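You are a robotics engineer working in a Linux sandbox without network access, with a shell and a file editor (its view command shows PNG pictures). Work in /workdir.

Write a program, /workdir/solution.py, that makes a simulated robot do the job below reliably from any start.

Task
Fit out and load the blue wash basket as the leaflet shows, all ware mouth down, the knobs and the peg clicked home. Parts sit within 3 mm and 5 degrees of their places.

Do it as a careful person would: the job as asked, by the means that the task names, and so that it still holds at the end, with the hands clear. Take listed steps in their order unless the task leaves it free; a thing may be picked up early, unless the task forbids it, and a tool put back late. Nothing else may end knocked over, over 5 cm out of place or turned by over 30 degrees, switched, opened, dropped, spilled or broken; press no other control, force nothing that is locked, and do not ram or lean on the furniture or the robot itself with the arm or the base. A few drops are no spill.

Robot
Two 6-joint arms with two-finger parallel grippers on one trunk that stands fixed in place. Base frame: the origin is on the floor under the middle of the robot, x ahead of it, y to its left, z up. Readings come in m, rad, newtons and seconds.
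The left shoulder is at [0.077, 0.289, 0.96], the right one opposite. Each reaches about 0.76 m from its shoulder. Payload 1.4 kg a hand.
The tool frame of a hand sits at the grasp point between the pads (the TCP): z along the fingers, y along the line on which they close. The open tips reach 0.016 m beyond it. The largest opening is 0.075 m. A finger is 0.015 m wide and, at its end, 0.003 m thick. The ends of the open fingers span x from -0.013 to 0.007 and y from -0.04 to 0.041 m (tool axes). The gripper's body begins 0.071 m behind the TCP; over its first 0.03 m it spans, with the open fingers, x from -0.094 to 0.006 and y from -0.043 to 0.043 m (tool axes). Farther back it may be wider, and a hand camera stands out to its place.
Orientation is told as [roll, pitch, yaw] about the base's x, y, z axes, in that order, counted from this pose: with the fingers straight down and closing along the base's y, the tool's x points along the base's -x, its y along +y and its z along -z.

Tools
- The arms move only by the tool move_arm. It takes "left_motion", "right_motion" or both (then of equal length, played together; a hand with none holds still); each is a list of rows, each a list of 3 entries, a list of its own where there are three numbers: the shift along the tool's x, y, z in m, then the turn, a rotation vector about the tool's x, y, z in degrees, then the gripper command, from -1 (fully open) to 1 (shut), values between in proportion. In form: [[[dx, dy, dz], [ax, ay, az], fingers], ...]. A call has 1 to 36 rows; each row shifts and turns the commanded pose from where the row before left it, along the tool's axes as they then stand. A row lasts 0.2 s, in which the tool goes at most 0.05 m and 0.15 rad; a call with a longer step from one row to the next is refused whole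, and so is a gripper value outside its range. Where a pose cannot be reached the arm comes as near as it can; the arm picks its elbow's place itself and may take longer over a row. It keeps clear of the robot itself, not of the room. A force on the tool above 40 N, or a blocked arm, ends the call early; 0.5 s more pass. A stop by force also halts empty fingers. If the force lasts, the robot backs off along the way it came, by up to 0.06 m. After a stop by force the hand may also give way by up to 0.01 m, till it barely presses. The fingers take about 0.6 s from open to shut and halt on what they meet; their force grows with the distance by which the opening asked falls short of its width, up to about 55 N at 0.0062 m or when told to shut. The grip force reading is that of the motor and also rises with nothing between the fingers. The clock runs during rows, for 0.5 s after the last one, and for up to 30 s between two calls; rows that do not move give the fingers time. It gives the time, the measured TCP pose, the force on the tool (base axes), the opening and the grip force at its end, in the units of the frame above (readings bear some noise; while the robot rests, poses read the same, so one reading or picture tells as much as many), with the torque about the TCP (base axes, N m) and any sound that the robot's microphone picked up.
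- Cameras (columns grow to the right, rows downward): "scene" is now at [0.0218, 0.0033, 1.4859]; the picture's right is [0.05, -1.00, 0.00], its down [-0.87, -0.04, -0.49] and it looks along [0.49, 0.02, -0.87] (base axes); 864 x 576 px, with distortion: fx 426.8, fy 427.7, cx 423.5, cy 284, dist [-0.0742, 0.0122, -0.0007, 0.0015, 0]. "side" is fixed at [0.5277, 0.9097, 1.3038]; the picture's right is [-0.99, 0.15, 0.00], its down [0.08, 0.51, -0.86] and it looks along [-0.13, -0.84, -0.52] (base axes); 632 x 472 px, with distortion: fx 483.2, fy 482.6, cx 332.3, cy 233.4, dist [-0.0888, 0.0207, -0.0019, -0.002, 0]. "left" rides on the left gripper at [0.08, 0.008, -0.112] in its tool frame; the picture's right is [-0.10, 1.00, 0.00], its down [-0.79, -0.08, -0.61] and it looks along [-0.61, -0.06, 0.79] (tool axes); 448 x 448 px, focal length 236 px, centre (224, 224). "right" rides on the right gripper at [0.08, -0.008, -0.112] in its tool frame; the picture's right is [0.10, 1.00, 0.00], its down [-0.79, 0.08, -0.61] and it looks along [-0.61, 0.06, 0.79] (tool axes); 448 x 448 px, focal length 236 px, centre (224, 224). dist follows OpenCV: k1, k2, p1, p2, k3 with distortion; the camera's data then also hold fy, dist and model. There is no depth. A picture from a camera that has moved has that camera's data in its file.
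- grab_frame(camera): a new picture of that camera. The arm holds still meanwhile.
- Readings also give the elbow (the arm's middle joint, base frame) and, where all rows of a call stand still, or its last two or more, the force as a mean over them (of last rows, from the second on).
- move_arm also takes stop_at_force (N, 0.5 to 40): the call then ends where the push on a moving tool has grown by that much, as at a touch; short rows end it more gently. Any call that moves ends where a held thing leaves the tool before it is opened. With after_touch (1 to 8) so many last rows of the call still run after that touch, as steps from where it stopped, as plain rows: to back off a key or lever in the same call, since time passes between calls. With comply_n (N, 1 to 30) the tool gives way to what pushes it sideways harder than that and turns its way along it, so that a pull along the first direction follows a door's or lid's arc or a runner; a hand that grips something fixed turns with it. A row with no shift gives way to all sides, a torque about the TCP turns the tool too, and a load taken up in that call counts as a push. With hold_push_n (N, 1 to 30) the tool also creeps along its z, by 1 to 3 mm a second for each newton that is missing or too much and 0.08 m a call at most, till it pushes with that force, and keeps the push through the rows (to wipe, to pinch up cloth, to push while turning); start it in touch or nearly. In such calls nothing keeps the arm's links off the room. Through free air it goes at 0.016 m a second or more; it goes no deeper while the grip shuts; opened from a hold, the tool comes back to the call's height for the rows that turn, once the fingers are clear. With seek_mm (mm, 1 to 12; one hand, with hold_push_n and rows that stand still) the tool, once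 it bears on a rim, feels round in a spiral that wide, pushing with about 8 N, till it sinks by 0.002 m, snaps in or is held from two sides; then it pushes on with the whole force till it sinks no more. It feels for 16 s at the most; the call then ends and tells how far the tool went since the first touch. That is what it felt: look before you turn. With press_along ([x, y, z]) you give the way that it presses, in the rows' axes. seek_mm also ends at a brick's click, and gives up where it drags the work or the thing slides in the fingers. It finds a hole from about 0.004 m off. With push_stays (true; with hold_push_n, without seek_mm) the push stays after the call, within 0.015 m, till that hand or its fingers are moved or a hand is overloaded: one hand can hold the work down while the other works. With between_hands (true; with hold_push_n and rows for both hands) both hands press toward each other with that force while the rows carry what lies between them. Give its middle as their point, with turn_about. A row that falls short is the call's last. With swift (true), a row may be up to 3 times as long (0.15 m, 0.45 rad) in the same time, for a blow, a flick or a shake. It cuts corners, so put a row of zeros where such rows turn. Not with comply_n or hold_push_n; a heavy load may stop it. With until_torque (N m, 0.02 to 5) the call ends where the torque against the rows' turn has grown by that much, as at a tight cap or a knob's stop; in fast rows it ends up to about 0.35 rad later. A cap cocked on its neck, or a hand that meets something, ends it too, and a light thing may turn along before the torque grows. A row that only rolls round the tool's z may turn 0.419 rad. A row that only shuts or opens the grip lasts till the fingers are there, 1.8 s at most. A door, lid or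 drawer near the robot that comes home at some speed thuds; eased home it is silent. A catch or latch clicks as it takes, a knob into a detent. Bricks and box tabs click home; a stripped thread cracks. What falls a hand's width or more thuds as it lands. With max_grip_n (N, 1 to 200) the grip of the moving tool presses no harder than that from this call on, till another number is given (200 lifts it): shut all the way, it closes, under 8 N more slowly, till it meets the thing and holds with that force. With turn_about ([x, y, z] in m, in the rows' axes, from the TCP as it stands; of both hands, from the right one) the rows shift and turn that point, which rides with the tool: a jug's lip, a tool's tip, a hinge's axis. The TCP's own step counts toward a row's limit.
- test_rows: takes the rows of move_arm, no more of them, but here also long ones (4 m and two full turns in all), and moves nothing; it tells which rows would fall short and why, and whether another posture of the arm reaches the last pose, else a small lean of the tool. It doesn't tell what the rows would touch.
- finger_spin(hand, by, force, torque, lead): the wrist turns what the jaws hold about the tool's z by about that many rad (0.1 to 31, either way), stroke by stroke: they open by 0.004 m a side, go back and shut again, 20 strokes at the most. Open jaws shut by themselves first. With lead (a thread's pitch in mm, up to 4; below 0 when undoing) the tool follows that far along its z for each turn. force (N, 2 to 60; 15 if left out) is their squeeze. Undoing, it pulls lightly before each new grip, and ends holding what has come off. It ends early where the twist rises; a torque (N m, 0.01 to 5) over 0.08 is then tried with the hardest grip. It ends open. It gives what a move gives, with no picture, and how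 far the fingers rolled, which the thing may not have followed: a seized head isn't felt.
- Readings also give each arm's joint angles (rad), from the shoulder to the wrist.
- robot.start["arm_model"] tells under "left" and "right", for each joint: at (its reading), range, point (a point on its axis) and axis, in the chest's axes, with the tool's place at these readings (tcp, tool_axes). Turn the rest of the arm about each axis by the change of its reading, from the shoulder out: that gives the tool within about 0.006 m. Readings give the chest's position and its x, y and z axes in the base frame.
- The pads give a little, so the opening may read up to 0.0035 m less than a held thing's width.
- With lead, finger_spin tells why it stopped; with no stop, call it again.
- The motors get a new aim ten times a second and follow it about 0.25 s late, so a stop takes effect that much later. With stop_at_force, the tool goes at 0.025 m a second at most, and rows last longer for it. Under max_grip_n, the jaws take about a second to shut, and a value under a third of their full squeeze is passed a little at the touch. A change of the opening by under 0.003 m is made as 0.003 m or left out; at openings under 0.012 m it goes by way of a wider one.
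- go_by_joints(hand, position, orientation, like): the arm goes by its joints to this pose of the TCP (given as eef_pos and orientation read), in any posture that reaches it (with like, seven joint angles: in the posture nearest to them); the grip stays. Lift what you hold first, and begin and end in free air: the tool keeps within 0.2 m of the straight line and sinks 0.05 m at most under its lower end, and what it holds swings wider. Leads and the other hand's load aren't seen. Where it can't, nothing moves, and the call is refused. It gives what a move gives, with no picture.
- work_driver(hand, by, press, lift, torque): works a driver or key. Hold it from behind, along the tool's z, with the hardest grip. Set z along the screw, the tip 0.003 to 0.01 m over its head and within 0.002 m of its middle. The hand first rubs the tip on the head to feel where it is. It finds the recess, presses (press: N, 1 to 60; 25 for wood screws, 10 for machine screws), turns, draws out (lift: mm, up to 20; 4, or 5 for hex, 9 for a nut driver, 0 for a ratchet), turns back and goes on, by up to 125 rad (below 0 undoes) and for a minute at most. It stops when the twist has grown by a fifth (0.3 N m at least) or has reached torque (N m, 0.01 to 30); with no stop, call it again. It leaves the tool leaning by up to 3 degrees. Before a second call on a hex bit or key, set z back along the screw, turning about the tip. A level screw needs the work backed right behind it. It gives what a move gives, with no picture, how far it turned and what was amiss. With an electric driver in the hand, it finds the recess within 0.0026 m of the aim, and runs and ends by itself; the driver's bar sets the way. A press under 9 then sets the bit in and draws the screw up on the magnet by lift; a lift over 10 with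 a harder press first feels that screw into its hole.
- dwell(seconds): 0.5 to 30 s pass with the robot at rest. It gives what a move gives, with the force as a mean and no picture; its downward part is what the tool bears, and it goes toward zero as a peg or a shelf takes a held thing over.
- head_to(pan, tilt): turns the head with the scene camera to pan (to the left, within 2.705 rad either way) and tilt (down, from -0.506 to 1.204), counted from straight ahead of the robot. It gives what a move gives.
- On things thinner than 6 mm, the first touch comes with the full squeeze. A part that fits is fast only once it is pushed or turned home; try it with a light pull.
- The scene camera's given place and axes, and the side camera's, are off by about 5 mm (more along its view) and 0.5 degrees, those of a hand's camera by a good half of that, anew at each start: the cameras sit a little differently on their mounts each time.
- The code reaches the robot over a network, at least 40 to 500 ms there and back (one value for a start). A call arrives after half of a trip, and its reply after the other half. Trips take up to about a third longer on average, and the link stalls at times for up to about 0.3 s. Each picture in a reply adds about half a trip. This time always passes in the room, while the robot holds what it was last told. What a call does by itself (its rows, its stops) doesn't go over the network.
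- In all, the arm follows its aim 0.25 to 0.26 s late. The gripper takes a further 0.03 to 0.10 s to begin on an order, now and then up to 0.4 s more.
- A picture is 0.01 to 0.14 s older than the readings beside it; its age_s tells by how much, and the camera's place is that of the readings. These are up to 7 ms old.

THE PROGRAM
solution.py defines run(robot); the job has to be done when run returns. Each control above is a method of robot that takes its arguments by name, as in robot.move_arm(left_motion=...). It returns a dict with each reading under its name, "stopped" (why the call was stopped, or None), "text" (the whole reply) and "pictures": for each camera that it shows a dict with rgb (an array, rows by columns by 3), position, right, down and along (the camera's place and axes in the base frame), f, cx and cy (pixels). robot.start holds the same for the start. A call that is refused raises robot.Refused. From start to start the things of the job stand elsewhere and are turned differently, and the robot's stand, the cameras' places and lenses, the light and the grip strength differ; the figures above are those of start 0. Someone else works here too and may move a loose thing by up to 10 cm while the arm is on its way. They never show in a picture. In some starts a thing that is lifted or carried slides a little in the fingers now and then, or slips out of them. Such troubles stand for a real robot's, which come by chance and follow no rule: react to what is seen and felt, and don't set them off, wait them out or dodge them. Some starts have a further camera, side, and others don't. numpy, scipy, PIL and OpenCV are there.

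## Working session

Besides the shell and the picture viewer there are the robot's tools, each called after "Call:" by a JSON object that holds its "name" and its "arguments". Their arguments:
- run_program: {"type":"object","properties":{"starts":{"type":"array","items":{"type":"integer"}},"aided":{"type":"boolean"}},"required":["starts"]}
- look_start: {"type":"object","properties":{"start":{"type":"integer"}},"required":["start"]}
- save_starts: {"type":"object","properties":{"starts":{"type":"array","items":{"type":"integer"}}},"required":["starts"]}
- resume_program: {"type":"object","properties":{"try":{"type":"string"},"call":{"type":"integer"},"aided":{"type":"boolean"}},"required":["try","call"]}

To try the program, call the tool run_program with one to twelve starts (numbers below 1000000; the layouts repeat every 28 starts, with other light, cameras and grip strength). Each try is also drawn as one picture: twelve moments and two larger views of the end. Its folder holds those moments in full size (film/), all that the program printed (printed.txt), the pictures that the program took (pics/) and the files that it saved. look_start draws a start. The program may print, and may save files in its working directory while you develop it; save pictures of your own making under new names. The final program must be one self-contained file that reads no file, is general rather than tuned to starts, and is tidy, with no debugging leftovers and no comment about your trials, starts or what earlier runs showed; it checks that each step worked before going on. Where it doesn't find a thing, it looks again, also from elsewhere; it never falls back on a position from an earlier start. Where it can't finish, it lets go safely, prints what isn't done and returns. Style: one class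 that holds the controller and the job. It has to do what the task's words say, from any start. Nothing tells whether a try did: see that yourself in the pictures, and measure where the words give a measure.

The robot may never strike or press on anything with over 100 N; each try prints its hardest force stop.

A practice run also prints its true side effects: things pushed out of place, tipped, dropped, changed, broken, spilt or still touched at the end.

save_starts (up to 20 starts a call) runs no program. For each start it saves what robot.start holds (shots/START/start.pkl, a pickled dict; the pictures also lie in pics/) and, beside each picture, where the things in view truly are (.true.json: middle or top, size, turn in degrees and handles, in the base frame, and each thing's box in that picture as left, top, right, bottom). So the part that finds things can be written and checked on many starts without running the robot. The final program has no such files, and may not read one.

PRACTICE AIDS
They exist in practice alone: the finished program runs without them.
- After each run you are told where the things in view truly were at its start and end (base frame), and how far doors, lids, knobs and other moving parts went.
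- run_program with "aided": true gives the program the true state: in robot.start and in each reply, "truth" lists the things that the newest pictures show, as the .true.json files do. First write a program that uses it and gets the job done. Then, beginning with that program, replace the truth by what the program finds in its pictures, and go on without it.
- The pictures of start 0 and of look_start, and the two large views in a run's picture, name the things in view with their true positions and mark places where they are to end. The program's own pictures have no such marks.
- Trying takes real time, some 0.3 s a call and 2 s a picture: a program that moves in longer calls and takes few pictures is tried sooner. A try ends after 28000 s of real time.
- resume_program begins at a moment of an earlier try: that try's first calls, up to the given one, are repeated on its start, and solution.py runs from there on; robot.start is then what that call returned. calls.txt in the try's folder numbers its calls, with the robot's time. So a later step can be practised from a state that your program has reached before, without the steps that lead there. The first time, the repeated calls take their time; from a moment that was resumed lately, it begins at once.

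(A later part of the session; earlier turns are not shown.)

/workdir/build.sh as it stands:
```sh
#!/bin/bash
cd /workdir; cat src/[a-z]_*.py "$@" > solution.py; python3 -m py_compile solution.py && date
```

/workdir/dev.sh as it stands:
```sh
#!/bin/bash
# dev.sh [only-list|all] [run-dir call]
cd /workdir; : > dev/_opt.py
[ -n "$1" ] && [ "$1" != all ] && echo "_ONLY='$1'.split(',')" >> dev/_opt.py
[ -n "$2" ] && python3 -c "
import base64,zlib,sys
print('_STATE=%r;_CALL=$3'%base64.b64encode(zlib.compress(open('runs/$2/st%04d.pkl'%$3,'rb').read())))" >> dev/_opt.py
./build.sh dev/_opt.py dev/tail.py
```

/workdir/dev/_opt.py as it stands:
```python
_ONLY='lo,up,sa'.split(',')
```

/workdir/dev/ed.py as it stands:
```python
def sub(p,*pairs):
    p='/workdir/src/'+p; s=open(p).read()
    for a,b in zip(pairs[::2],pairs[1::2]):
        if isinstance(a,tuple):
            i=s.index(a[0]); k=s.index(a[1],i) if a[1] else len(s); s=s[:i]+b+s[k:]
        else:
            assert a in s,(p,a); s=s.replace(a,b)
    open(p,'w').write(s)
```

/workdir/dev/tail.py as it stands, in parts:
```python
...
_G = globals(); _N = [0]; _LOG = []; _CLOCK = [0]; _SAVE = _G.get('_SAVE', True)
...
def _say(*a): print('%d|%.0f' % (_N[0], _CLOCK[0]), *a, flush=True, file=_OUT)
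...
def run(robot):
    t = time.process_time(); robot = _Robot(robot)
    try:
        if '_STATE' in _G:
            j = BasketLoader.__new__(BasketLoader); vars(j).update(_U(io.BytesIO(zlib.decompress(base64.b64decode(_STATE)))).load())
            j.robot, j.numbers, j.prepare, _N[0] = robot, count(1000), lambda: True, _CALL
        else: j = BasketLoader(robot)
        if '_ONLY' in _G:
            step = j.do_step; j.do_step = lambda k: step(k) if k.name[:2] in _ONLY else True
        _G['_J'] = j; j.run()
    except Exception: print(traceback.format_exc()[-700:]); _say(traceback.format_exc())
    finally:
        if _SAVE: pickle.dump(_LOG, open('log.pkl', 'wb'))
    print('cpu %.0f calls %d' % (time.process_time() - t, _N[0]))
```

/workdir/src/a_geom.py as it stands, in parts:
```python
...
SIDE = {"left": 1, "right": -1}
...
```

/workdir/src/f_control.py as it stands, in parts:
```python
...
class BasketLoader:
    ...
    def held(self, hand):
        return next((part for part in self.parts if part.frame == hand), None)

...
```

```bash
cd /workdir && cat src/f_control.py src/g_plan.py
```

```text
# ---------------------------------------------------------------- controller and job

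FRICTION = rad([0.15, 0.85, 0.5, 0.4, 0.33, 0.35])
BACKLASH = rad([0.15, 0.04, 0.04, 0.03, 0.04, 0.1])
ARM_SPREAD = np.r_[rad([0.6, 0.6, 1.0, 3.0, 1.8, 2.2]), 0.012, 0.006, 0.004]
LOOK_NOISE = doubt(0.0007, rad(0.15))
HOVER = 0.05
POKES = np.vstack([np.zeros((2, 2)), 0.002 * circle(6)[:, :2], 0.004 * circle(10)[:, :2]])
PARKED = {"left": pose([0.24, 0.36, 1.06], tool_axes(0, rad(30))), "right": pose([0.24, -0.3, 1.06], tool_axes(0, rad(30)))}


class BasketLoader:
    """Drives both arms, keeps track of every part, and does the leaflet's steps in their order."""

    def __init__(self, robot):
        self.robot, self.reply = robot, robot.start
        self.arms = {}
        for hand in SIDE:
            read = self.read_pose(hand)
            self.arms[hand] = Record(
                command=read, q=inverse(hand, read), lag=np.array([-FRICTION, FRICTION]), play=np.zeros(6),
                grip=-1.0, mount=CAMERA_IN_TOOL[hand], mounts=[], local=np.eye(4), looks=0, watching=False)
        # The filter's state: each arm's joint offsets and shift, then the basket's x, y and turn.
        self.state = np.zeros(21)
        self.covariance = np.diag(np.r_[ARM_SPREAD, ARM_SPREAD, 0.002, 0.002, 0.006] ** 2)
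        self.parts, self.trays, self.fixtures, self.bounds, self.mirages = [], [], [], [STAND], []
        self.numbers, self.clicks = count(), 0

    # ------------------------------------------------------------ where things are

    def read_pose(self, hand):
        turn = Rotation.from_euler("xyz", self.reply[hand + "_orientation"]).as_matrix()
        return pose(self.reply[hand + "_eef_pos"], turn @ FINGERS_DOWN)

    def errors(self, hand, state=None):
        own = (self.state if state is None else state)[0 if hand == "left" else 9:]
        return own[:6], own[6:9]

    def modelled_pose(self, hand, q, state=None):
        offsets, shift = self.errors(hand, state)
        return shifted(forward(hand, q - self.arms[hand].play + offsets), shift)

    def tool(self, hand):
        arm = self.arms[hand]
        return self.modelled_pose(hand, arm.q) @ arm.local

    def joints(self, hand, T):
        """The joint angles, as they would read, that put the tool truly at T; None when out of reach."""
        offsets, shift = self.errors(hand)
        q = inverse(hand, shifted(T @ inv(self.arms[hand].local), -shift))
        return None if q is None else q - offsets

    def opening(self, hand):
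        return self.reply[hand + "_grip_width"]

    def basket(self, state=None):
        x, y, turn = (self.state if state is None else state)[18:]
        return pose([x, y, TABLE], rz(turn))

    def frame(self, name):
        """A part's pose is kept in the frame of what carries it: the table, the basket or a hand."""
        return np.eye(4) if name == "table" else self.basket() if name == "basket" else self.tool(name)

    def pose_of(self, part):
        return self.frame(part.frame) @ part.T

    def set_pose(self, part, T, frame=None):
        inside = np.abs(apply(inv(self.basket()), T[:3, 3])[:2]).max() < POST + 0.006
        part.frame = frame or ("basket" if inside else "table")
        part.T = inv(self.frame(part.frame)) @ T

    def held(self, hand):
        return next((part for part in self.parts if part.frame == hand), None)

    def things(self, *but):
        return [(part.kind.form, self.pose_of(part)) for part in self.parts if part not in but]

    def standing(self, *but):
        """All that stands on the table or the trays."""
        return self.fixtures + [(BASKET, self.basket())] + self.things(*but)

    def obstacles(self, *but):
        return [TABLE_TOP] + self.bounds + self.trays + self.standing(*but)

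    def support(self, point):
        """The height of the table, a tray or the basket's floor under the point."""
        probe = np.array([[*point[:2], TABLE + 0.004]])
        return TABLE + TRAY_TOP * (not self.trays or distance(probe, self.trays + [(BASKET, self.basket())])[0] < 0)

    # ------------------------------------------------------------ moving

    def take_joints(self, hand, q):
        arm = self.arms[hand]
        if q is not None:
            arm.play, arm.q = np.clip(arm.play + q - arm.q, -BACKLASH, BACKLASH), q

    def send(self, hand, commands, **options):
        """Plays a list of commanded poses, one or more rows each. Tells whether all were played."""
        arm, rows, last = self.arms[hand], [], self.arms[hand].command
        for T in commands:
            step = to_vector(inv(last) @ T)
            n = int(max(np.linalg.norm(step[:3]) / 0.048, np.linalg.norm(step[3:]) / 0.145)) + 1
            for i in range(n):
                shift = to_pose(step * i / n)[:3, :3].T @ step[:3] / n
                rows.append([shift.tolist(), np.degrees(step[3:] / n).tolist(), float(arm.grip)])
            last = T
        for i in range(0, len(rows), 36):
            self.reply = self.robot.move_arm(**{hand + "_motion": rows[i:i + 36]}, **options)
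            self.clicks += "click" in self.reply["text"].lower()
            for side in SIDE:
                self.take_joints(side, inverse(side, self.read_pose(side)))
            if self.reply["stopped"]:
                arm.command = self.read_pose(hand)
                return False
        arm.command = last
        return True

    def drive(self, hand, path, rest=1, free=True):
        """Follows a path of joint angles, leading each joint by its friction, which it learns in free air."""
        arm = self.arms[hand]
        start, before = arm.q, arm.q - arm.play
        aim = inverse(hand, arm.command)
        aim, way, commands = start.copy() if aim is None else aim, np.zeros(6), []
        for q in path:
            moves = np.abs(q - before) > rad(0.04)
            way[moves] = np.sign(q - before)[moves]
            before = np.where(moves, q, before)
            aim = np.where(way == 0, aim, q + way * BACKLASH + np.where(way > 0, arm.lag[1], arm.lag[0]))
            commands.append(forward(hand, np.clip(aim, JOINT_LOW, JOINT_HIGH)))
        played = self.send(hand, commands + commands[-1:] * rest)
        if played and free and np.linalg.norm(self.reply[hand + "_wrist_force"]) < 4:
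            for j in np.flatnonzero(way):
                side, gain = int(way[j] > 0), 0.35 if abs(arm.q[j] - start[j]) < rad(6) else 0.15
                change = gain * np.clip(aim[j] - arm.q[j] - arm.lag[side, j], -FRICTION[j], FRICTION[j])
                arm.lag[side, j] += change
                arm.lag[1 - side, j] += 0.4 * change
            arm.lag = np.clip(arm.lag, [-2 * FRICTION, -0.2 * FRICTION], [0.2 * FRICTION, 2 * FRICTION])
        return played

    def glide(self, hand, T, speed=0.012, **options):
        """Moves the tool straight to T, by speed metres a row, easing in at the end."""
        now = self.tool(hand)
        step = to_vector(inv(now) @ T)
        n = int(max(np.linalg.norm(step[:3]) / speed, np.linalg.norm(step[3:]) / (6 * speed)) + 0.8)
        shares = [*np.arange(1, n) / n, 1 - 0.3 / n, 1] if n else [1]
        path = [self.joints(hand, now @ to_pose(step * share)) for share in shares]
        return not any(q is None for q in path) and self.drive(hand, path, **options)

    def settle(self, hand, T, points, within=0.0007):
        """Glides to T, and again till these points of the tool lie that near to where they belong."""
        for _ in range(4):
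            if not self.glide(hand, T):
                return False
            if np.linalg.norm((apply(self.tool(hand), points) - apply(T, points))[:, :2], axis=1).max() < within:
                break
        return True

    def route(self, hand, T):
        """The joint path to T that goes up as far as the things on the way need, across, and down."""
        arm, part = self.arms[hand], self.held(hand)
        ends, goal, routes = (self.tool(hand), T), self.joints(hand, T), []
        for level in np.arange(min(end[2, 3] for end in ends), 1.14, 0.02):
            vias = [self.raised(hand, end, level - end[2, 3]) if level > end[2, 3] else end for end in ends]
            vias = [None if via is None else self.joints(hand, via) for via in vias]
            if goal is None or any(q is None for q in vias):
                continue
            across = [self.modelled_pose(hand, q) for q in [vias[0]] + joint_path(*vias)]
            spheres = self.spheres(hand, across, self.opening(hand), part)
            room, apart = gaps(spheres, self.obstacles(part)).min(), sphere_gaps(spheres, self.other_arm(hand)).min()
            routes.append(Record(room=min(room, 0.018), apart=apart, path=(
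                joint_path(arm.q, vias[0], 0.07) + joint_path(*vias) + joint_path(vias[1], goal, 0.06))))
            if room >= 0.018:
                break
        return max(routes, key=lambda route: route.room, default=None)

    def travel(self, hand, T):
        """Goes to T through free air, after the other hand has made way if it has to."""
        arm = self.arms[hand]
        arm.local, arm.watching = np.eye(4), False
        route = self.route(hand, T)
        if route and route.apart < 0.045 and T is not PARKED[hand] and not self.held(OTHER[hand]):
            self.park(OTHER[hand])
        return bool(route) and self.drive(hand, route.path)

    def park(self, hand):
        for _ in range(2):
            if np.linalg.norm(self.tool(hand)[:3, 3] - PARKED[hand][:3, 3]) > 0.05:
                self.travel(hand, PARKED[hand])

    def set_fingers(self, hand, opening, **options):
        arm = self.arms[hand]
        grip, arm.grip = arm.grip, np.clip(1 - 2 * opening / FULL_OPENING, -1, 1)
        if grip != arm.grip:
            self.send(hand, [arm.command], **options)

    # ------------------------------------------------------------ planning

    def posture_cost(self, hand, T):
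        """How awkward the arm's posture is with the tool at T; infinite when it cannot be had."""
        q = self.joints(hand, T)
        if q is None:
            return np.inf
        margins = np.minimum(q - JOINT_LOW, JOINT_HIGH - q)
        if margins.min() < 0.06 or q[2] < 0.44:
            return np.inf
        return (3 * max(0, 1 - margins.min() / 0.3) ** 2 + 3 * max(0, (0.9 - q[2]) / 0.4) ** 2
                + 0.25 * q[5] ** 2 + 0.6 * (q[4] - np.pi / 2) ** 2)

    def raised(self, hand, T, height, slant=0.8):
        """T lifted by that height and drawn toward the shoulder as far as the reach needs, or None."""
        inward = unit(np.array([0.06 - T[0, 3], 0.3 * SIDE[hand] - T[1, 3], 0]))
        for pull in np.arange(0, slant * height + 1e-6, 0.003):
            lifted = shifted(T, height * UP + pull * inward)
            if self.posture_cost(hand, lifted) < np.inf:
                return lifted
        return None

    def spheres(self, hand, poses, opening, part=None):
        """For each tool pose, spheres that stand for the hand, the wrist and the part that the hand holds."""
        own, (offsets, shift), spheres = hand_spheres(hand, opening), self.errors(hand), []
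        if part:
            own = np.vstack([own, np.c_[apply(part.T, part.kind.surface), np.zeros(len(part.kind.surface))]])
        for T in poses:
            q = self.joints(hand, T)
            arm = np.zeros((4, 4)) if q is None else arm_spheres(hand, q + offsets) + [*shift, 0]
            spheres.append(np.vstack([np.c_[apply(T, own[:, :3]), own[:, 3]], arm]))
        return np.array(spheres)

    def other_arm(self, hand):
        other = OTHER[hand]
        return self.spheres(other, [self.tool(other)], self.opening(other))[0]

    def holds(self, hand, part, T, grasps, inserting):
        """For each grasp, the cost of the best way to hold the part at T with it, and that way's spin."""
        kind, solids, best = part.kind, self.bounds + self.standing(part), []
        for G, width in grasps:
            ways = []
            tools = T @ kind.spins @ G
            usable = (tools[:, 2, 2] < -0.4) & (np.abs(tools[:, 2, 1]) < 0.1 + abs(T[2, 2]) * np.hypot(*T[:2, 2]))
            for spin, tool in zip(kind.spins[usable], tools[usable]):
                lean = np.arccos(min(1, -tool[2, 2]))
                cost = self.posture_cost(hand, tool) + (lean / rad(27 if inserting else 35)) ** 2 + 3 * tool[2, 1] ** 2
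                top = self.raised(hand, tool, HOVER, 0.05 if inserting else 0.35) if cost < np.inf else None
                if top is not None:
                    ways.append((cost + 0.3 * self.posture_cost(hand, top), spin, tool, top))
            best.append((np.inf, None))
            if ways:
                poses = [X for _, _, tool, top in ways for X in (tool, shifted(tool, (top - tool)[:3, 3] / 2))]
                spheres = self.spheres(hand, poses, width + kind.leeway)
                room, above = (gaps(spheres, group).reshape(-1, 2).min(1) for group in (solids, [TABLE_TOP] + self.trays))
                body = gaps(spheres[::2, FINGER_SPHERES:], [TABLE_TOP, (kind.form, T)] + self.trays)
                room = np.minimum(room, body)
                costs = ([way[0] for way in ways] + np.where(room > 0, 5 * np.maximum(0, 1 - room / 0.012) ** 2, np.inf)
                         + np.where(above > -0.006, 4 * np.maximum(0, 0.5 - above / 0.004), np.inf))
                best[-1] = (costs.min(), ways[costs.argmin()][1])
        return best

    def stages(self, part):
        """Free places where the part can be set down, to be taken up again in another way."""
        kind, now = part.kind, self.pose_of(part)
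        if not kind.round:
            return []
        solids, places = self.obstacles(part), []
        if kind in WARE and now[2, 2] > 0.8:
            cells = [self.basket() @ pose([x, y, FLOOR + kind.below]) for x in (-CELL, 0, CELL) for y in (-CELL, 0, CELL)]
            places = [T for T in cells if distance(T[None, :3, 3], self.things(part))[0] > 0.027]
        lying = kind is PEG or now[2, 2] < -0.8
        turns = [rz(a) @ ry(np.pi / 2) for a in rad(np.arange(0, 360, 30))] if lying else [np.eye(3)]
        size, spots = np.linalg.norm(kind.corners[:, :None if lying else 2], axis=1).max(), []
        for x in np.arange(-0.205, 0.1, 0.02):
            for y in np.arange(-0.09, 0.5, 0.02):
                middle = apply(self.trays[0][1], [x, y, 0])
                middle[2] = self.support(middle)
                ring = middle + circle(12) * (size + 0.008)
                gaps = distance(np.vstack([ring + 0.011 * UP, ring + 0.03 * UP, ring - 0.004 * UP]), solids).reshape(3, -1)
                if gaps[:2].min() > 0.0105 and gaps[2].max() < 0 and np.linalg.norm((middle - now[:3, 3])[:2]) > 0.02:
                    spots.append(middle)
        spots.sort(key=lambda p: np.hypot(p[0] - 0.36, p[1]))
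        for spot in spread_out(spots, 0.05)[:12 if lying else 6]:
            places += [pose(spot + resting_height(kind, turn) * UP, turn) for turn in turns]
        return places

    def plan(self, parts, place):
        """The cheapest next move that brings one of the parts to the place, at once or by way of a stage."""
        def table(part, T, inserting):
            return [way for hand in SIDE for way in self.holds(hand, part, T, kind.grasps, inserting)]

        def leg(begin, end):
            costs = [a[0] + b[0] for a, b in zip(begin, end)]
            return min(costs), int(np.argmin(costs))

        kind, moves = parts[0].kind, []
        for part in parts:
            begin, end = table(part, self.pose_of(part), part.frame == "basket"), table(part, self.basket() @ place, True)
            moves.append((*leg(begin, end), part, begin, end, None))
        if min(move[0] for move in moves) > 7:
            _, _, part, begin, end, _ = min(moves, key=lambda move: min(way[0] for way in move[3]))
            for T in self.stages(part) if part.stagings < 3 else []:
                middle = table(part, T, True)
                cost, way = leg(begin, middle)
                moves.append((cost + leg(middle, end)[0] + 2, way, part, begin, end, T))
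        cost, way, part, begin, _, stage = min(moves, key=lambda move: move[0])
        if cost == np.inf:
            return None
        G, width = kind.grasps[way % len(kind.grasps)]
        target = Record(place=place if stage is None else None)
        self.set_pose(target, self.basket() @ place if stage is None else stage)
        return Record(part=part, hand=list(SIDE)[way // len(kind.grasps)], grip=begin[way][1] @ G, width=width,
                      target=target, cost=cost)
```

```bash
cd /workdir && cat src/h_look.py
```

```text
    # ------------------------------------------------------------ looking

    def look(self, hand):
        """A picture from a hand, placed by the calibrated arm, with the fingers masked out."""
        arm = self.arms[hand]
        view = make_view(self.robot.grab_frame(camera=hand)["pictures"][hand])
        self.take_joints(hand, inverse(hand, view.T @ inv(CAMERA_IN_TOOL[hand])))
        view.valid[300:] = 0
        view.T, fingers = arm.mount, finger_hulls(self.opening(hand))
        if len(arm.mounts) < 7 and self.opening(hand) > 0.07:
            fit = fit_edges(view, -40 * np.log(8 - contrast(view, "dark")), lambda T: outline(view, fingers, T, 3),
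                            np.eye(4), doubt(0.006, 1e-5), [24, 16, 10, 5, 3, 2], strong=8)
            if fit.score > 0.5:
                arm.mounts.append(arm.mount[:3, 3] - fit.T[:3, 3])
                view.T = arm.mount = pose(np.median(arm.mounts, axis=0), arm.mount[:3, :3])
        view = without(view, fingers, np.eye(4), 2)
        view.T, view.hand, other = self.tool(hand) @ arm.mount, hand, OTHER[hand]
        view = without(view, finger_hulls(self.opening(other)), self.tool(other), 2)
        return without_spheres(view, self.other_arm(hand)[FINGER_SPHERES:])

    def watch(self, hand):
        """A picture of the basket from aside, by the hand that is idle; None if the basket is not made out."""
        if self.arms[hand].watching:
            view = self.look(hand)
        else:
            self.set_fingers(hand, FULL_OPENING)
            view = self.look_at(hand, self.basket()[:3, 3] + 0.04 * UP, 0.38, 0, 35, apart=0.07)
        self.arms[hand].watching = self.sight_basket(view)
        return view if self.arms[hand].watching else None

    def look_at(self, hand, point, away, yaw=0.0, tilt=0.0, part=None, apart=-1.0):
        """Brings a hand's camera to a clear view of the point, as near to the wished one as it can, and looks."""
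        azimuth, choices = np.arctan2(point[1] - 0.3 * SIDE[hand], point[0] - 0.06), []
        solids = self.obstacles()
        for more_yaw, more_tilt, farther in product((0, 20, -20, 45, -45, 80, -80), (0, -15, 12, 25, 35), (1, 1.2, 1.5, 2)):
            turn = tool_axes(azimuth + rad(yaw + more_yaw), rad(tilt + more_tilt))
            eye = point - turn @ [-0.39, 0, 0.92] * away * farther
            T = pose(eye - turn @ self.arms[hand].mount[:3, 3], turn)
            cost = 0.4 * self.posture_cost(hand, T) + abs(more_yaw) / 30 + abs(more_tilt) / 15 + 4 * (farther - 1)
            if part and cost < np.inf:
                cost += 8 * hidden(eye, apply(self.pose_of(part), part.kind.surface) + 0.003 * UP,
                                   self.standing(part)).mean()
            choices.append((cost, T))
        for cost, T in sorted(choices, key=lambda choice: choice[0]):
            margin = 0.02 if self.arms[hand].looks > 1 else 0.04
            spheres = self.spheres(hand, [T], self.opening(hand))
            if cost < np.inf and gaps(spheres, solids)[0] > margin and sphere_gaps(spheres, self.other_arm(hand))[0] > apart:
                self.travel(hand, T)
                break
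        return self.look(hand)

    def sight_basket(self, view):
        """Fits the basket in a hand's view and updates the arm's calibration and the basket's place by it."""
        hand, B, solids = view.hand, self.basket(), self.things()
        arm = self.arms[hand]
        fit = fit_basket(view, B, doubt(0.004, 0.012), solids)
        if arm.looks < 2 or fit.score < 0.45 or fit.rim < 0.35:
            other = fit_basket(view, B, doubt(0.02, 0.08), solids, coarse=True)
            fit = other if other.score + other.rim > fit.score + fit.rim + 0.05 else fit
        if fit.score < 0.25 or fit.rim < 0.2 or fit.count < 30:
            return False
        if arm.looks > 3:
            jump = to_vector(inv(B) @ fit.T)[[0, 1, 5]]
            self.covariance[18:, 18:] += np.diag(np.square([0.0002, 0.0002, 0.001]) + 0.3 * jump[[1, 0, 2]] ** 2 + 0.3 * jump**2)
        seen = inv(self.tool(hand)) @ fit.T

        def misfit(state):
            return to_vector(inv(self.modelled_pose(hand, arm.q, state)) @ self.basket(state) @ inv(seen))

        lever = np.kron(np.eye(2), seen[:3, :3])
        lever[:3, 3:] = np.cross(seen[:3, 3], seen[:3, :3].T).T
        noise = lever @ np.linalg.inv(fit.information + np.eye(6)) @ lever.T + LOOK_NOISE
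        state = self.state
        for _ in range(3):
            error = misfit(state)
            H = np.array([misfit(state + 1e-5 * e) - error for e in np.eye(21)]).T / 1e-5
            gain = self.covariance @ H.T @ np.linalg.inv(H @ self.covariance @ H.T + noise)
            state = self.state - gain @ (error + H @ (self.state - state))
        self.state, self.covariance = state, self.covariance - gain @ H @ self.covariance
        arm.local = to_pose(LOOK_NOISE @ np.linalg.solve(noise, misfit(state)))
        arm.looks += 1
        view.T = self.tool(hand) @ arm.mount
        return True

    def sight_part(self, view, part, more_doubt):
        """Fits a part near where it is thought to be, and updates its pose by that."""
        T = self.pose_of(part)
        loose = (doubt([0.005, 0.0005, 0.005], [0.01, 0.12, 0.01], part.T) if part.frame in SIDE
                 else doubt([0.012, 0.012, 0], [0, 0, 0.12], T))
        fit = track_part(view, part.kind, T, part.covariance + more_doubt, loose, self.standing(part))
        if fit.score < 0.35:
            return False
        part.covariance = fit.covariance
        self.set_pose(part, fit.T, part.frame)
        return True

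    def scene_views(self):
        """Views of the table from the head, with both hands out of the way."""
        for hand in SIDE:
            self.park(hand)
        for pan, tilt in ((0.1, 1.0), (-0.3, 0.95), (0.45, 0.95)):
            self.robot.head_to(pan=pan, tilt=tilt)
            yield make_view(self.robot.grab_frame(camera="scene")["pictures"]["scene"])

    def hand_views(self):
        """Views of the table from the hands, for what the head cannot see."""
        for hand, x, y in (("right", -0.15, 0), ("right", 0.03, -0.05), ("right", -0.08, 0.22), ("left", -0.08, 0.28),
                           ("left", -0.1, 0.55), ("left", 0.05, 0.55)):
            yield self.look_at(hand, apply(self.trays[0][1], [x, y, 0]), 0.3)

    def on_table(self, points):
        if not self.trays:
            return (np.abs(points[..., 0] - self.basket()[0, 3]) < 0.27) & (np.abs(points[..., 1] - 0.08) < 0.6)
        x, y = (points - self.trays[0][1][:3, 3])[..., :2].T
        return (x > -0.265) & (x < np.where(y > 0.45, 0.2, 0.125)) & (y > -0.27) & (y < 0.85)

    def collect(self, view, kind, allowed, fallen=False):
        """Adds the parts of that kind that are missed and show in the view. Tells whether all are known now."""
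        def unseen(points):
            return allowed(points) & (distance(points, [(KNOB.form, T) for T in self.mirages]) > 0.01)

        while len(self.of_kind(kind)) < len(kind.places):
            fits = find_part(view, kind, self.support, unseen, self.standing(), fallen)
            if not fits or fits[0].rank < (0.33 if kind is KNOB else 0.15):
                return False
            T = fits[0].T
            part = Record(number=next(self.numbers), kind=kind, place=None, stagings=0,
                          examined=not fallen and kind is not KNOB)
            self.set_pose(part, self.at_rest(part, T) if part.examined else T)
            part.covariance = doubt([0.005, 0.005, 0.001], [0.003, 0.003, 0.03], T)
            self.parts.append(part)
        return True

    def at_rest(self, part, T):
        """The pose T made level, and set on the surface under it."""
        return pose([*T[:2, 3], self.support(T[:3, 3]) + part.kind.below], rz(yaw_of(T)))

    def of_kind(self, kind):
        return [part for part in self.parts if part.kind is kind]

    def survey(self):
        """Finds the basket, the parts and the trays that these stand on."""
        def by_the_ware(points):
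            return np.linalg.norm(points[:, :2] - np.mean([T[:2, 3] for T in ware], axis=0), axis=1) < 0.145

        B = None
        for view in self.scene_views():
            B = find_basket(view) if B is None else B
            if B is None:
                continue
            self.state[18:] = [*B[:2, 3], yaw_of(B)]
            found = [self.collect(view, kind, self.on_table) for kind in (TASTING_CUP, MILK_POT, *DIVIDERS, GRID)]
            ware = [self.pose_of(part) for part in self.parts if part.kind in WARE]
            if len(ware) >= 4:
                found.append(self.collect(view, SAUCE_POT, by_the_ware))
                self.place_trays()
                found += [self.collect(view, KNOB, self.on_table), self.collect(view, PEG, self.on_table, True)]
                if all(found):
                    break
        return len(self.trays) == 2

    def place_trays(self):
        """The ware stands in three rows of three on its tray, and the dividers side by side in their rack."""
        ware = np.array([self.pose_of(part)[:3, 3] for part in self.parts if part.kind in WARE])
        steps = (ware[:, None] - ware).reshape(-1, 3)
        steps = steps[np.abs(np.linalg.norm(steps, axis=1) - WARE_PITCH) < 0.012]
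        turn = rz(np.median(wrap(np.arctan2(steps[:, 1], steps[:, 0]), np.pi / 2)) if len(steps) else 0)
        middle = turn @ np.median(ware @ turn, axis=0)
        self.trays = [(WARE_TRAY, pose([*middle[:2], TABLE], turn))]
        self.bounds = [STAND, (BACKDROP, pose([*middle[:2], TABLE]))]
        plates = [self.pose_of(part) for part in self.parts if part.kind in DIVIDERS]
        if plates:
            turn = rz(np.median([wrap(yaw_of(T) + np.pi / 2, np.pi) for T in plates]))
            self.trays.append((RACK_TRAY, pose([*np.mean([T[:2, 3] for T in plates], axis=0), TABLE], turn)))
        self.fixtures = [(form, T) for form, (_, T) in zip((PEG_HOLDER, RAILS), self.trays)]

    def search(self, kind):
        """Looks for the missed parts of that kind, from the head and then from the hands."""
        return any(self.collect(view, kind, self.on_table, fallen=True)
                   for view in chain(self.scene_views(), self.hand_views()))

    def find_basket_again(self, hand):
        """Looks for the basket after it was not where it was thought to be."""
        for view in self.scene_views():
            B = find_basket(view, self.basket())
            if B is not None:
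                self.move_basket_estimate(B)
                if self.sight_basket(self.look_at(hand, B[:3, 3], 0.27)):
                    return True
        return False

    def move_basket_estimate(self, B):
        self.state[18:] = [*B[:2, 3], yaw_of(B)]
        self.covariance[18:, 18:] += np.diag(np.square([0.01, 0.01, 0.05]))

    def calibrate(self, hand):
        """Learns how an arm's readings are off, from views of the basket in different postures."""
        self.set_fingers(hand, FULL_OPENING)
        for yaw, tilt in ((0, 15), (60, 0), (-60, 10), (0, -5), (0, 32), (30, 10), (-30, 20)):
            view = self.look_at(hand, self.basket()[:3, 3] + 0.02 * UP, 0.27, yaw, tilt)
            if not self.sight_basket(view):
                self.find_basket_again(hand)
            if self.arms[hand].looks >= 5:
                return True
        return self.arms[hand].looks >= 3

    def examine(self, part):
        """Looks at a part from two sides to settle where and how it lies. Forgets it if it is not there."""
        kind, point = part.kind, self.pose_of(part)[:3, 3]
        hand = "left" if point[1] > 0.03 else "right"
        self.set_fingers(hand, FULL_OPENING)
        away = 0.14 + 2 * np.abs(kind.corners).max() ** 1.2
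        views = [self.look_at(hand, point, away, yaw, 0, part) for yaw in (-40, 40)]
        solids, best = self.standing(part), (0.9, None)
        for first, second in (views, views[::-1]):
            for fit in find_part(first, kind, self.support, lambda points: np.linalg.norm(points - point, axis=1) < 0.06,
                                 solids, fallen=True):
                other = fit_part(second, kind, fit.T, fit.covariance + 3 * LOOK_NOISE, 11, solids)
                fit = fit_part(first, kind, other.T, other.covariance + 3 * LOOK_NOISE, 5, solids)
                score = fit.score + other.score + 0.04 * (other.T[2, 2] > 0.85)
                best = (score, other) if score > best[0] else best
        if best[1] is None:
            self.parts.remove(part)
            self.mirages += [pose(point)] * (not part.examined)
            return False
        part.covariance, part.examined = best[1].covariance, True
        self.set_pose(part, best[1].T)
        return True
```

```bash
cd /workdir && cat src/i_job.py
```

```text
    # ------------------------------------------------------------ bringing the basket within reach

    def basket_room(self, poses):
        """For each pose of the basket, its gap from the trays and, less room for fingers, from the loose parts."""
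        points = np.vstack([apply(B, BASKET_FOOT) for B in poses])
        loose = [(part.kind.form, part.T) for part in self.parts if part.frame == "table"]
        room = np.minimum(distance(points, self.trays), distance(points + 0.008 * UP, loose) - 0.012)
        return room.reshape(len(poses), -1).min(1)

    def basket_spot(self, turns, wish):
        """The place nearest to the wished one where the basket has room in each of those turns."""
        tray = self.trays[0][1][:3, 3]
        spots = [np.array([x, y, TABLE]) for x in np.arange(max(tray[0] - 0.127, 0.4), tray[0] - 0.01, 0.01)
                 for y in np.arange(tray[1] + 0.24, tray[1] + 0.37, 0.005)]
        room = np.min([self.basket_room([pose(spot, rz(turn)) for spot in spots]) for turn in turns], axis=0)
        return spots[np.argmin(np.linalg.norm((spots - wish)[:, :2], axis=1) - 12 * np.minimum(room, 0.009))]

    def basket_route(self, goal):
        """Poses that lead the basket to the goal, by way of a place with room to turn if it needs one."""
        B = self.basket()
        route = level_path(B, goal)
        if self.basket_room(route).min() < min(0.004, self.basket_room([B, goal]).min() - 0.001):
            spot = self.basket_spot([yaw_of(T) for T in route[::2]], (B + goal)[:3, 3] / 2)
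            stops = [B, pose(spot, B[:3, :3]), pose(spot, goal[:3, :3]), goal]
            route = [T for a, b in zip(stops, stops[1:]) for T in level_path(a, b)]
        return route

    def drag_basket(self, hand, route):
        """Takes the basket by the wall that leads farthest along the route, and slides it that far."""
        B, choices = self.basket(), []
        others = self.bounds + self.fixtures + self.things(*[part for part in self.parts if part.frame == "basket"])
        for side, along, way, tilt in product(range(4), (-0.066, 0.066), (0, np.pi), (0, 15, 30)):
            G = pose(turn=rz(side * np.pi / 2)) @ pose([along, INNER + 0.002, 0], rz(way)) @ grasp(RIM - 0.013, tilt, 0.007)
            if self.raised(hand, B @ G, HOVER, 0) is None or self.posture_cost(hand, B @ G) > 3:
                continue
            costs = np.array([self.posture_cost(hand, T @ G) for T in route])
            costs[gaps(self.spheres(hand, [T @ G for T in route], 0.02), others) < 0.01] = np.inf
            n = np.argmax(np.r_[costs, np.inf] > 3)
            if n and gaps(self.spheres(hand, [B @ G], 0.02), self.obstacles())[0] > 0.003:
                choices.append((n - 0.3 * costs[:n].mean() - tilt / 40, n, G))
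        if not choices:
            return False
        _, n, G = max(choices, key=lambda choice: choice[0])
        self.set_fingers(hand, 0.022)
        if not self.travel(hand, shifted(B @ G, HOVER * UP)) or not self.sight_basket(self.look(hand)):
            return self.find_basket_again(hand)
        if np.linalg.norm((self.basket() - B)[:3, 3]) > 0.01:
            return True
        self.glide(hand, shifted(self.basket() @ G, 0.025 * UP))
        if self.glide(hand, self.basket() @ G):
            self.set_fingers(hand, 0, max_grip_n=45)
            self.drive(hand, [self.joints(hand, shifted(T @ G, 0.001 * UP)) for T in route[:n]], free=False)
            self.move_basket_estimate(self.tool(hand) @ inv(G))
            self.relax(hand)
            self.set_fingers(hand, 0.022)
        self.back_off(hand)
        return (self.sight_basket(self.look_at(hand, self.basket()[:3, 3] + 0.02 * UP, 0.25))
                or self.find_basket_again(hand))

    def arrange_basket(self):
        """Slides the basket to where both hands reach all of it, its socket toward the robot."""
        goal = pose(self.basket_spot([-np.pi / 2], np.array([0.25, 0, TABLE])), rz(-np.pi / 2))
        for _ in range(7):
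            off = to_vector(inv(goal) @ self.basket())
            if np.linalg.norm(off[:2]) < 0.012 and abs(off[5]) < rad(6):
                return True
            if not self.drag_basket("left", self.basket_route(goal)):
                break
        return False

    # ------------------------------------------------------------ picking and placing

    def relax(self, hand):
        """Takes the push off whatever the hand bears on."""
        arm = self.arms[hand]
        self.send(hand, [forward(hand, arm.q + arm.lag.mean(0))] * 2)

    def back_off(self, hand, height=HOVER):
        top = self.raised(hand, self.tool(hand), height)
        return self.glide(hand, shifted(self.tool(hand), height * UP) if top is None else top, free=False)

    def pick(self, move):
        """Takes the part up. Tells whether the hand holds it."""
        hand, part, planned = move.hand, move.part, self.pose_of(move.part)
        self.set_fingers(hand, move.width + part.kind.leeway + 0.002)
        for attempt in range(3):
            before = self.pose_of(part)
            top = self.raised(hand, before @ move.grip, HOVER)
            if top is None or not (self.glide if attempt else self.travel)(hand, top):
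                return False
            view = self.look(hand)
            if part.frame == "basket" and not self.sight_basket(view):
                return self.find_basket_again(hand) and False
            if not self.sight_part(view, part, doubt([0.002, 0.002, 0.0005], [0.002, 0.002, 0.01], before)):
                return self.examine(part) and False
            if np.linalg.norm((self.pose_of(part) - before)[:3, 3]) < 0.005:
                break
        goal = self.pose_of(part) @ move.grip
        if np.linalg.norm((self.pose_of(part) - planned)[:3, 3]) > 0.02:
            return False
        if not (self.settle(hand, shifted(goal, 0.022 * UP), PAD[None], 0.0012) and self.glide(hand, goal, 0.008)):
            return self.back_off(hand) and False
        self.set_fingers(hand, 0, max_grip_n=part.kind.squeeze)
        if not -0.008 < self.opening(hand) - move.width < 0.005:
            self.set_fingers(hand, move.width + part.kind.leeway + 0.002)
            self.back_off(hand)
            return self.examine(part) and False
        self.set_pose(part, self.pose_of(part), hand)
        part.T[1, 3], part.place, part.width = inv(move.grip)[1, 3], None, self.opening(hand)
        part.covariance = part.covariance + doubt([0.001, 0.0007, 0.001], 0.03 if part.kind.round else 0.004, part.T)
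        self.back_off(hand)
        return self.check_hold(hand, self.look(hand))

    def check_hold(self, hand, view):
        """Measures how the part sits in the fingers now. If it is gone, it is forgotten and the hand opens."""
        part = self.held(hand)
        gripped = self.opening(hand) > part.width - 0.004
        seen = gripped and self.sight_part(view, part, doubt(0.0003, 0.008 if part.kind.round else 0.002, part.T))
        if seen or gripped and part.width > 0.005:
            return True
        self.parts.remove(part)
        self.set_fingers(hand, 0.03)
        return False

    def observe(self, hand, aside=True):
        """Measures the part in the hand and the basket, by the hand's own camera and from aside by the other's."""
        view, part = self.look(hand), self.held(hand)
        if not self.check_hold(hand, view):
            return False
        self.sight_basket(view)
        second = aside and self.watch(OTHER[hand])
        if second and self.sight_part(second, part, doubt([0.0015, 0.0003, 0.002], [0.003, 0.03, 0.003], part.T)):
            view.T = self.tool(hand) @ self.arms[hand].mount
            self.sight_part(view, part, doubt(0.0003, 0.002))
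        return True

    def put(self, move):
        """Carries the held part to its target, seats it there and lets go."""
        hand, part, target, kind = move.hand, move.part, move.target, move.part.kind
        entry = kind.entry if target.frame == "basket" else 0.008
        cost, spin = self.holds(hand, part, self.pose_of(target), [(inv(part.T), move.width)], True)[0]
        if cost == np.inf:
            return False

        def goal(height, aside=(0, 0)):
            return shifted(self.pose_of(target) @ spin @ inv(part.T), [*aside, height])

        def height():
            return (apply(self.pose_of(part), kind.feet) - apply(self.pose_of(target) @ spin, kind.feet))[:, 2].max()

        def settle(height, aside=(0, 0), within=0.002 if kind in WARE else 0.0009):
            return self.settle(hand, goal(height, aside), apply(part.T, kind.feet), within)

        if not self.travel(hand, goal(entry + 0.016)) or not self.observe(hand):
            return False
        for attempt, aside in enumerate(POKES):
            if attempt % 3 == 1 or attempt == 0 and kind not in WARE:
                if not (settle(entry + 0.007) and self.observe(hand, attempt > 0)):
                    return False
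            if not (settle(entry + 0.004, aside) and self.glide(hand, goal(entry - 0.009, aside), 0.004, free=False)):
                return False
            if not kind.round and not self.observe(hand):
                return False
            if height() < entry - 0.0045:
                break
            self.glide(hand, goal(entry + 0.009, aside), free=False)
        else:
            return False
        clicks = self.clicks
        if kind in WARE and target.place is not None:
            if not (self.glide(hand, goal(0.008)) and self.observe(hand, False)):
                return False
            for _ in range(4):
                settle(0.005, within=0.0012)
                self.glide(hand, goal(-0.001), 0.004, free=False)
                if np.linalg.norm((apply(self.pose_of(part), kind.feet) - apply(self.pose_of(target), kind.feet))[0, :2]) < 0.0011:
                    break
        else:
            self.glide(hand, goal(-0.001 if target.place is None else -0.005), 0.006, free=False)
        if kind in (PEG, KNOB) and target.place is not None:
            for depth in (0.012, 0.022, 0.032, 0.042, 0.052):
                if self.clicks > clicks or not self.glide(hand, goal(-depth), 0.008, free=False):
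                    break
            part.clicked = self.clicks > clicks
        self.let_go(hand, move.width)
        return True

    def let_go(self, hand, width):
        part = self.held(hand)
        self.relax(hand)
        self.set_pose(part, self.pose_of(part))
        self.set_fingers(hand, width + part.kind.leeway)
        self.back_off(hand)

    def check_place(self, part, target, hand):
        """Measures where a part that was let go has come to rest, and tells whether that is its place."""
        kind, wanted = part.kind, target.T
        if kind.round:
            part.T = pose([*part.T[:2, 3], wanted[2, 3]], wanted[:3, :3])
        else:
            part.T = min((wanted @ spin for spin in kind.spins), key=lambda T: np.linalg.norm(T - part.T))
        part.covariance = (doubt([0.002, 0.002, 0.0004], 0.01) if kind in WARE or target.place is None
                           else doubt([0.0007, 0.0007, 0.003], [0.01, 0.03, 0.01]))
        views = [self.watch(OTHER[hand]), self.look(hand)]
        self.sight_basket(views[1])
        if not any([view and self.sight_part(view, part, doubt(0.0003, 0.002)) for view in views]):
            return self.examine(part) and False
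        shift, turn = misplacement(kind, part.T, wanted)
        part.place = target.place if shift < 0.0022 and turn < rad(3.5) else None
        return part.place is not None

    # ------------------------------------------------------------ the job

    def open_places(self, kind):
        """The empty places for that kind, the farthest from the right hand first."""
        places = [T for T in kind.places if not any(part.place is T for part in self.parts)]
        return sorted(places, key=lambda T: -np.linalg.norm((self.basket() @ T)[:2, 3] - [0.06, -0.3]))

    def fit_one(self, kind):
        """One move toward filling the next open place of that kind. Tells whether it is worth going on."""
        if len(self.of_kind(kind)) < len(kind.places):
            self.search(kind)
        for part in self.of_kind(kind):
            if not part.examined and not self.examine(part):
                return True
        loose, place = [part for part in self.of_kind(kind) if part.place is None], self.open_places(kind)[0]
        near = [part for part in loose if np.linalg.norm((self.pose_of(part) - self.basket() @ place)[:2, 3]) < 0.025]
        move = loose and self.plan(near or loose, place)
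        if not move:
            return False
        if self.pick(move):
            move.part.stagings += move.target.place is None
            if self.put(move):
                self.check_place(move.part, move.target, move.hand)
            elif self.held(move.hand):
                return False
        return True

    def do_step(self, kind):
        for _ in range(3 * len(kind.places) + 4):
            if not self.open_places(kind) or not self.fit_one(kind):
                break
        return not self.open_places(kind)

    def prepare(self):
        if not (self.survey() and self.calibrate("left")):
            return False
        self.arrange_basket()
        return self.calibrate("right")

    def run(self):
        if self.prepare():
            for kind in STEPS:
                if not self.do_step(kind):
                    break
        for hand in SIDE:
            self.park(hand)
        for kind in STEPS:
            if self.open_places(kind):
                print(f"Not done: {len(self.open_places(kind))} x {kind.name}")


def run(robot):
    BasketLoader(robot).run()
```

```bash
cd /workdir && python3 - <<'E'
import sys; sys.path.insert(0,'dev')
from ed import sub
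sub('dev/tail.py', """        if '_ONLY' in _G:
            step = j.do_step; j.do_step = lambda k: step(k) if k.name[:2] in _ONLY else True
""", """        step = j.do_step
        def do_step(k):
            if '_ONLY' in _G and k.name[:2] not in _ONLY: return True
            r = step(k); _say('STEP', k.name, r)
            return r or (_G.get('_GO_ON', True) and not any(j.held(h) for h in SIDE))
        j.do_step = do_step
""")
E
./dev.sh all
```

```text
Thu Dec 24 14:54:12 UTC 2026Traceback (most recent call last):
  File "<stdin>", line 3, in <module>
  File "/workdir/dev/ed.py", line 2, in sub
    p='/workdir/src/'+p; s=open(p).read()
                           ~~~~^^^
FileNotFoundError: [Errno 2] No such file or directory: '/workdir/src/dev/tail.py'
```

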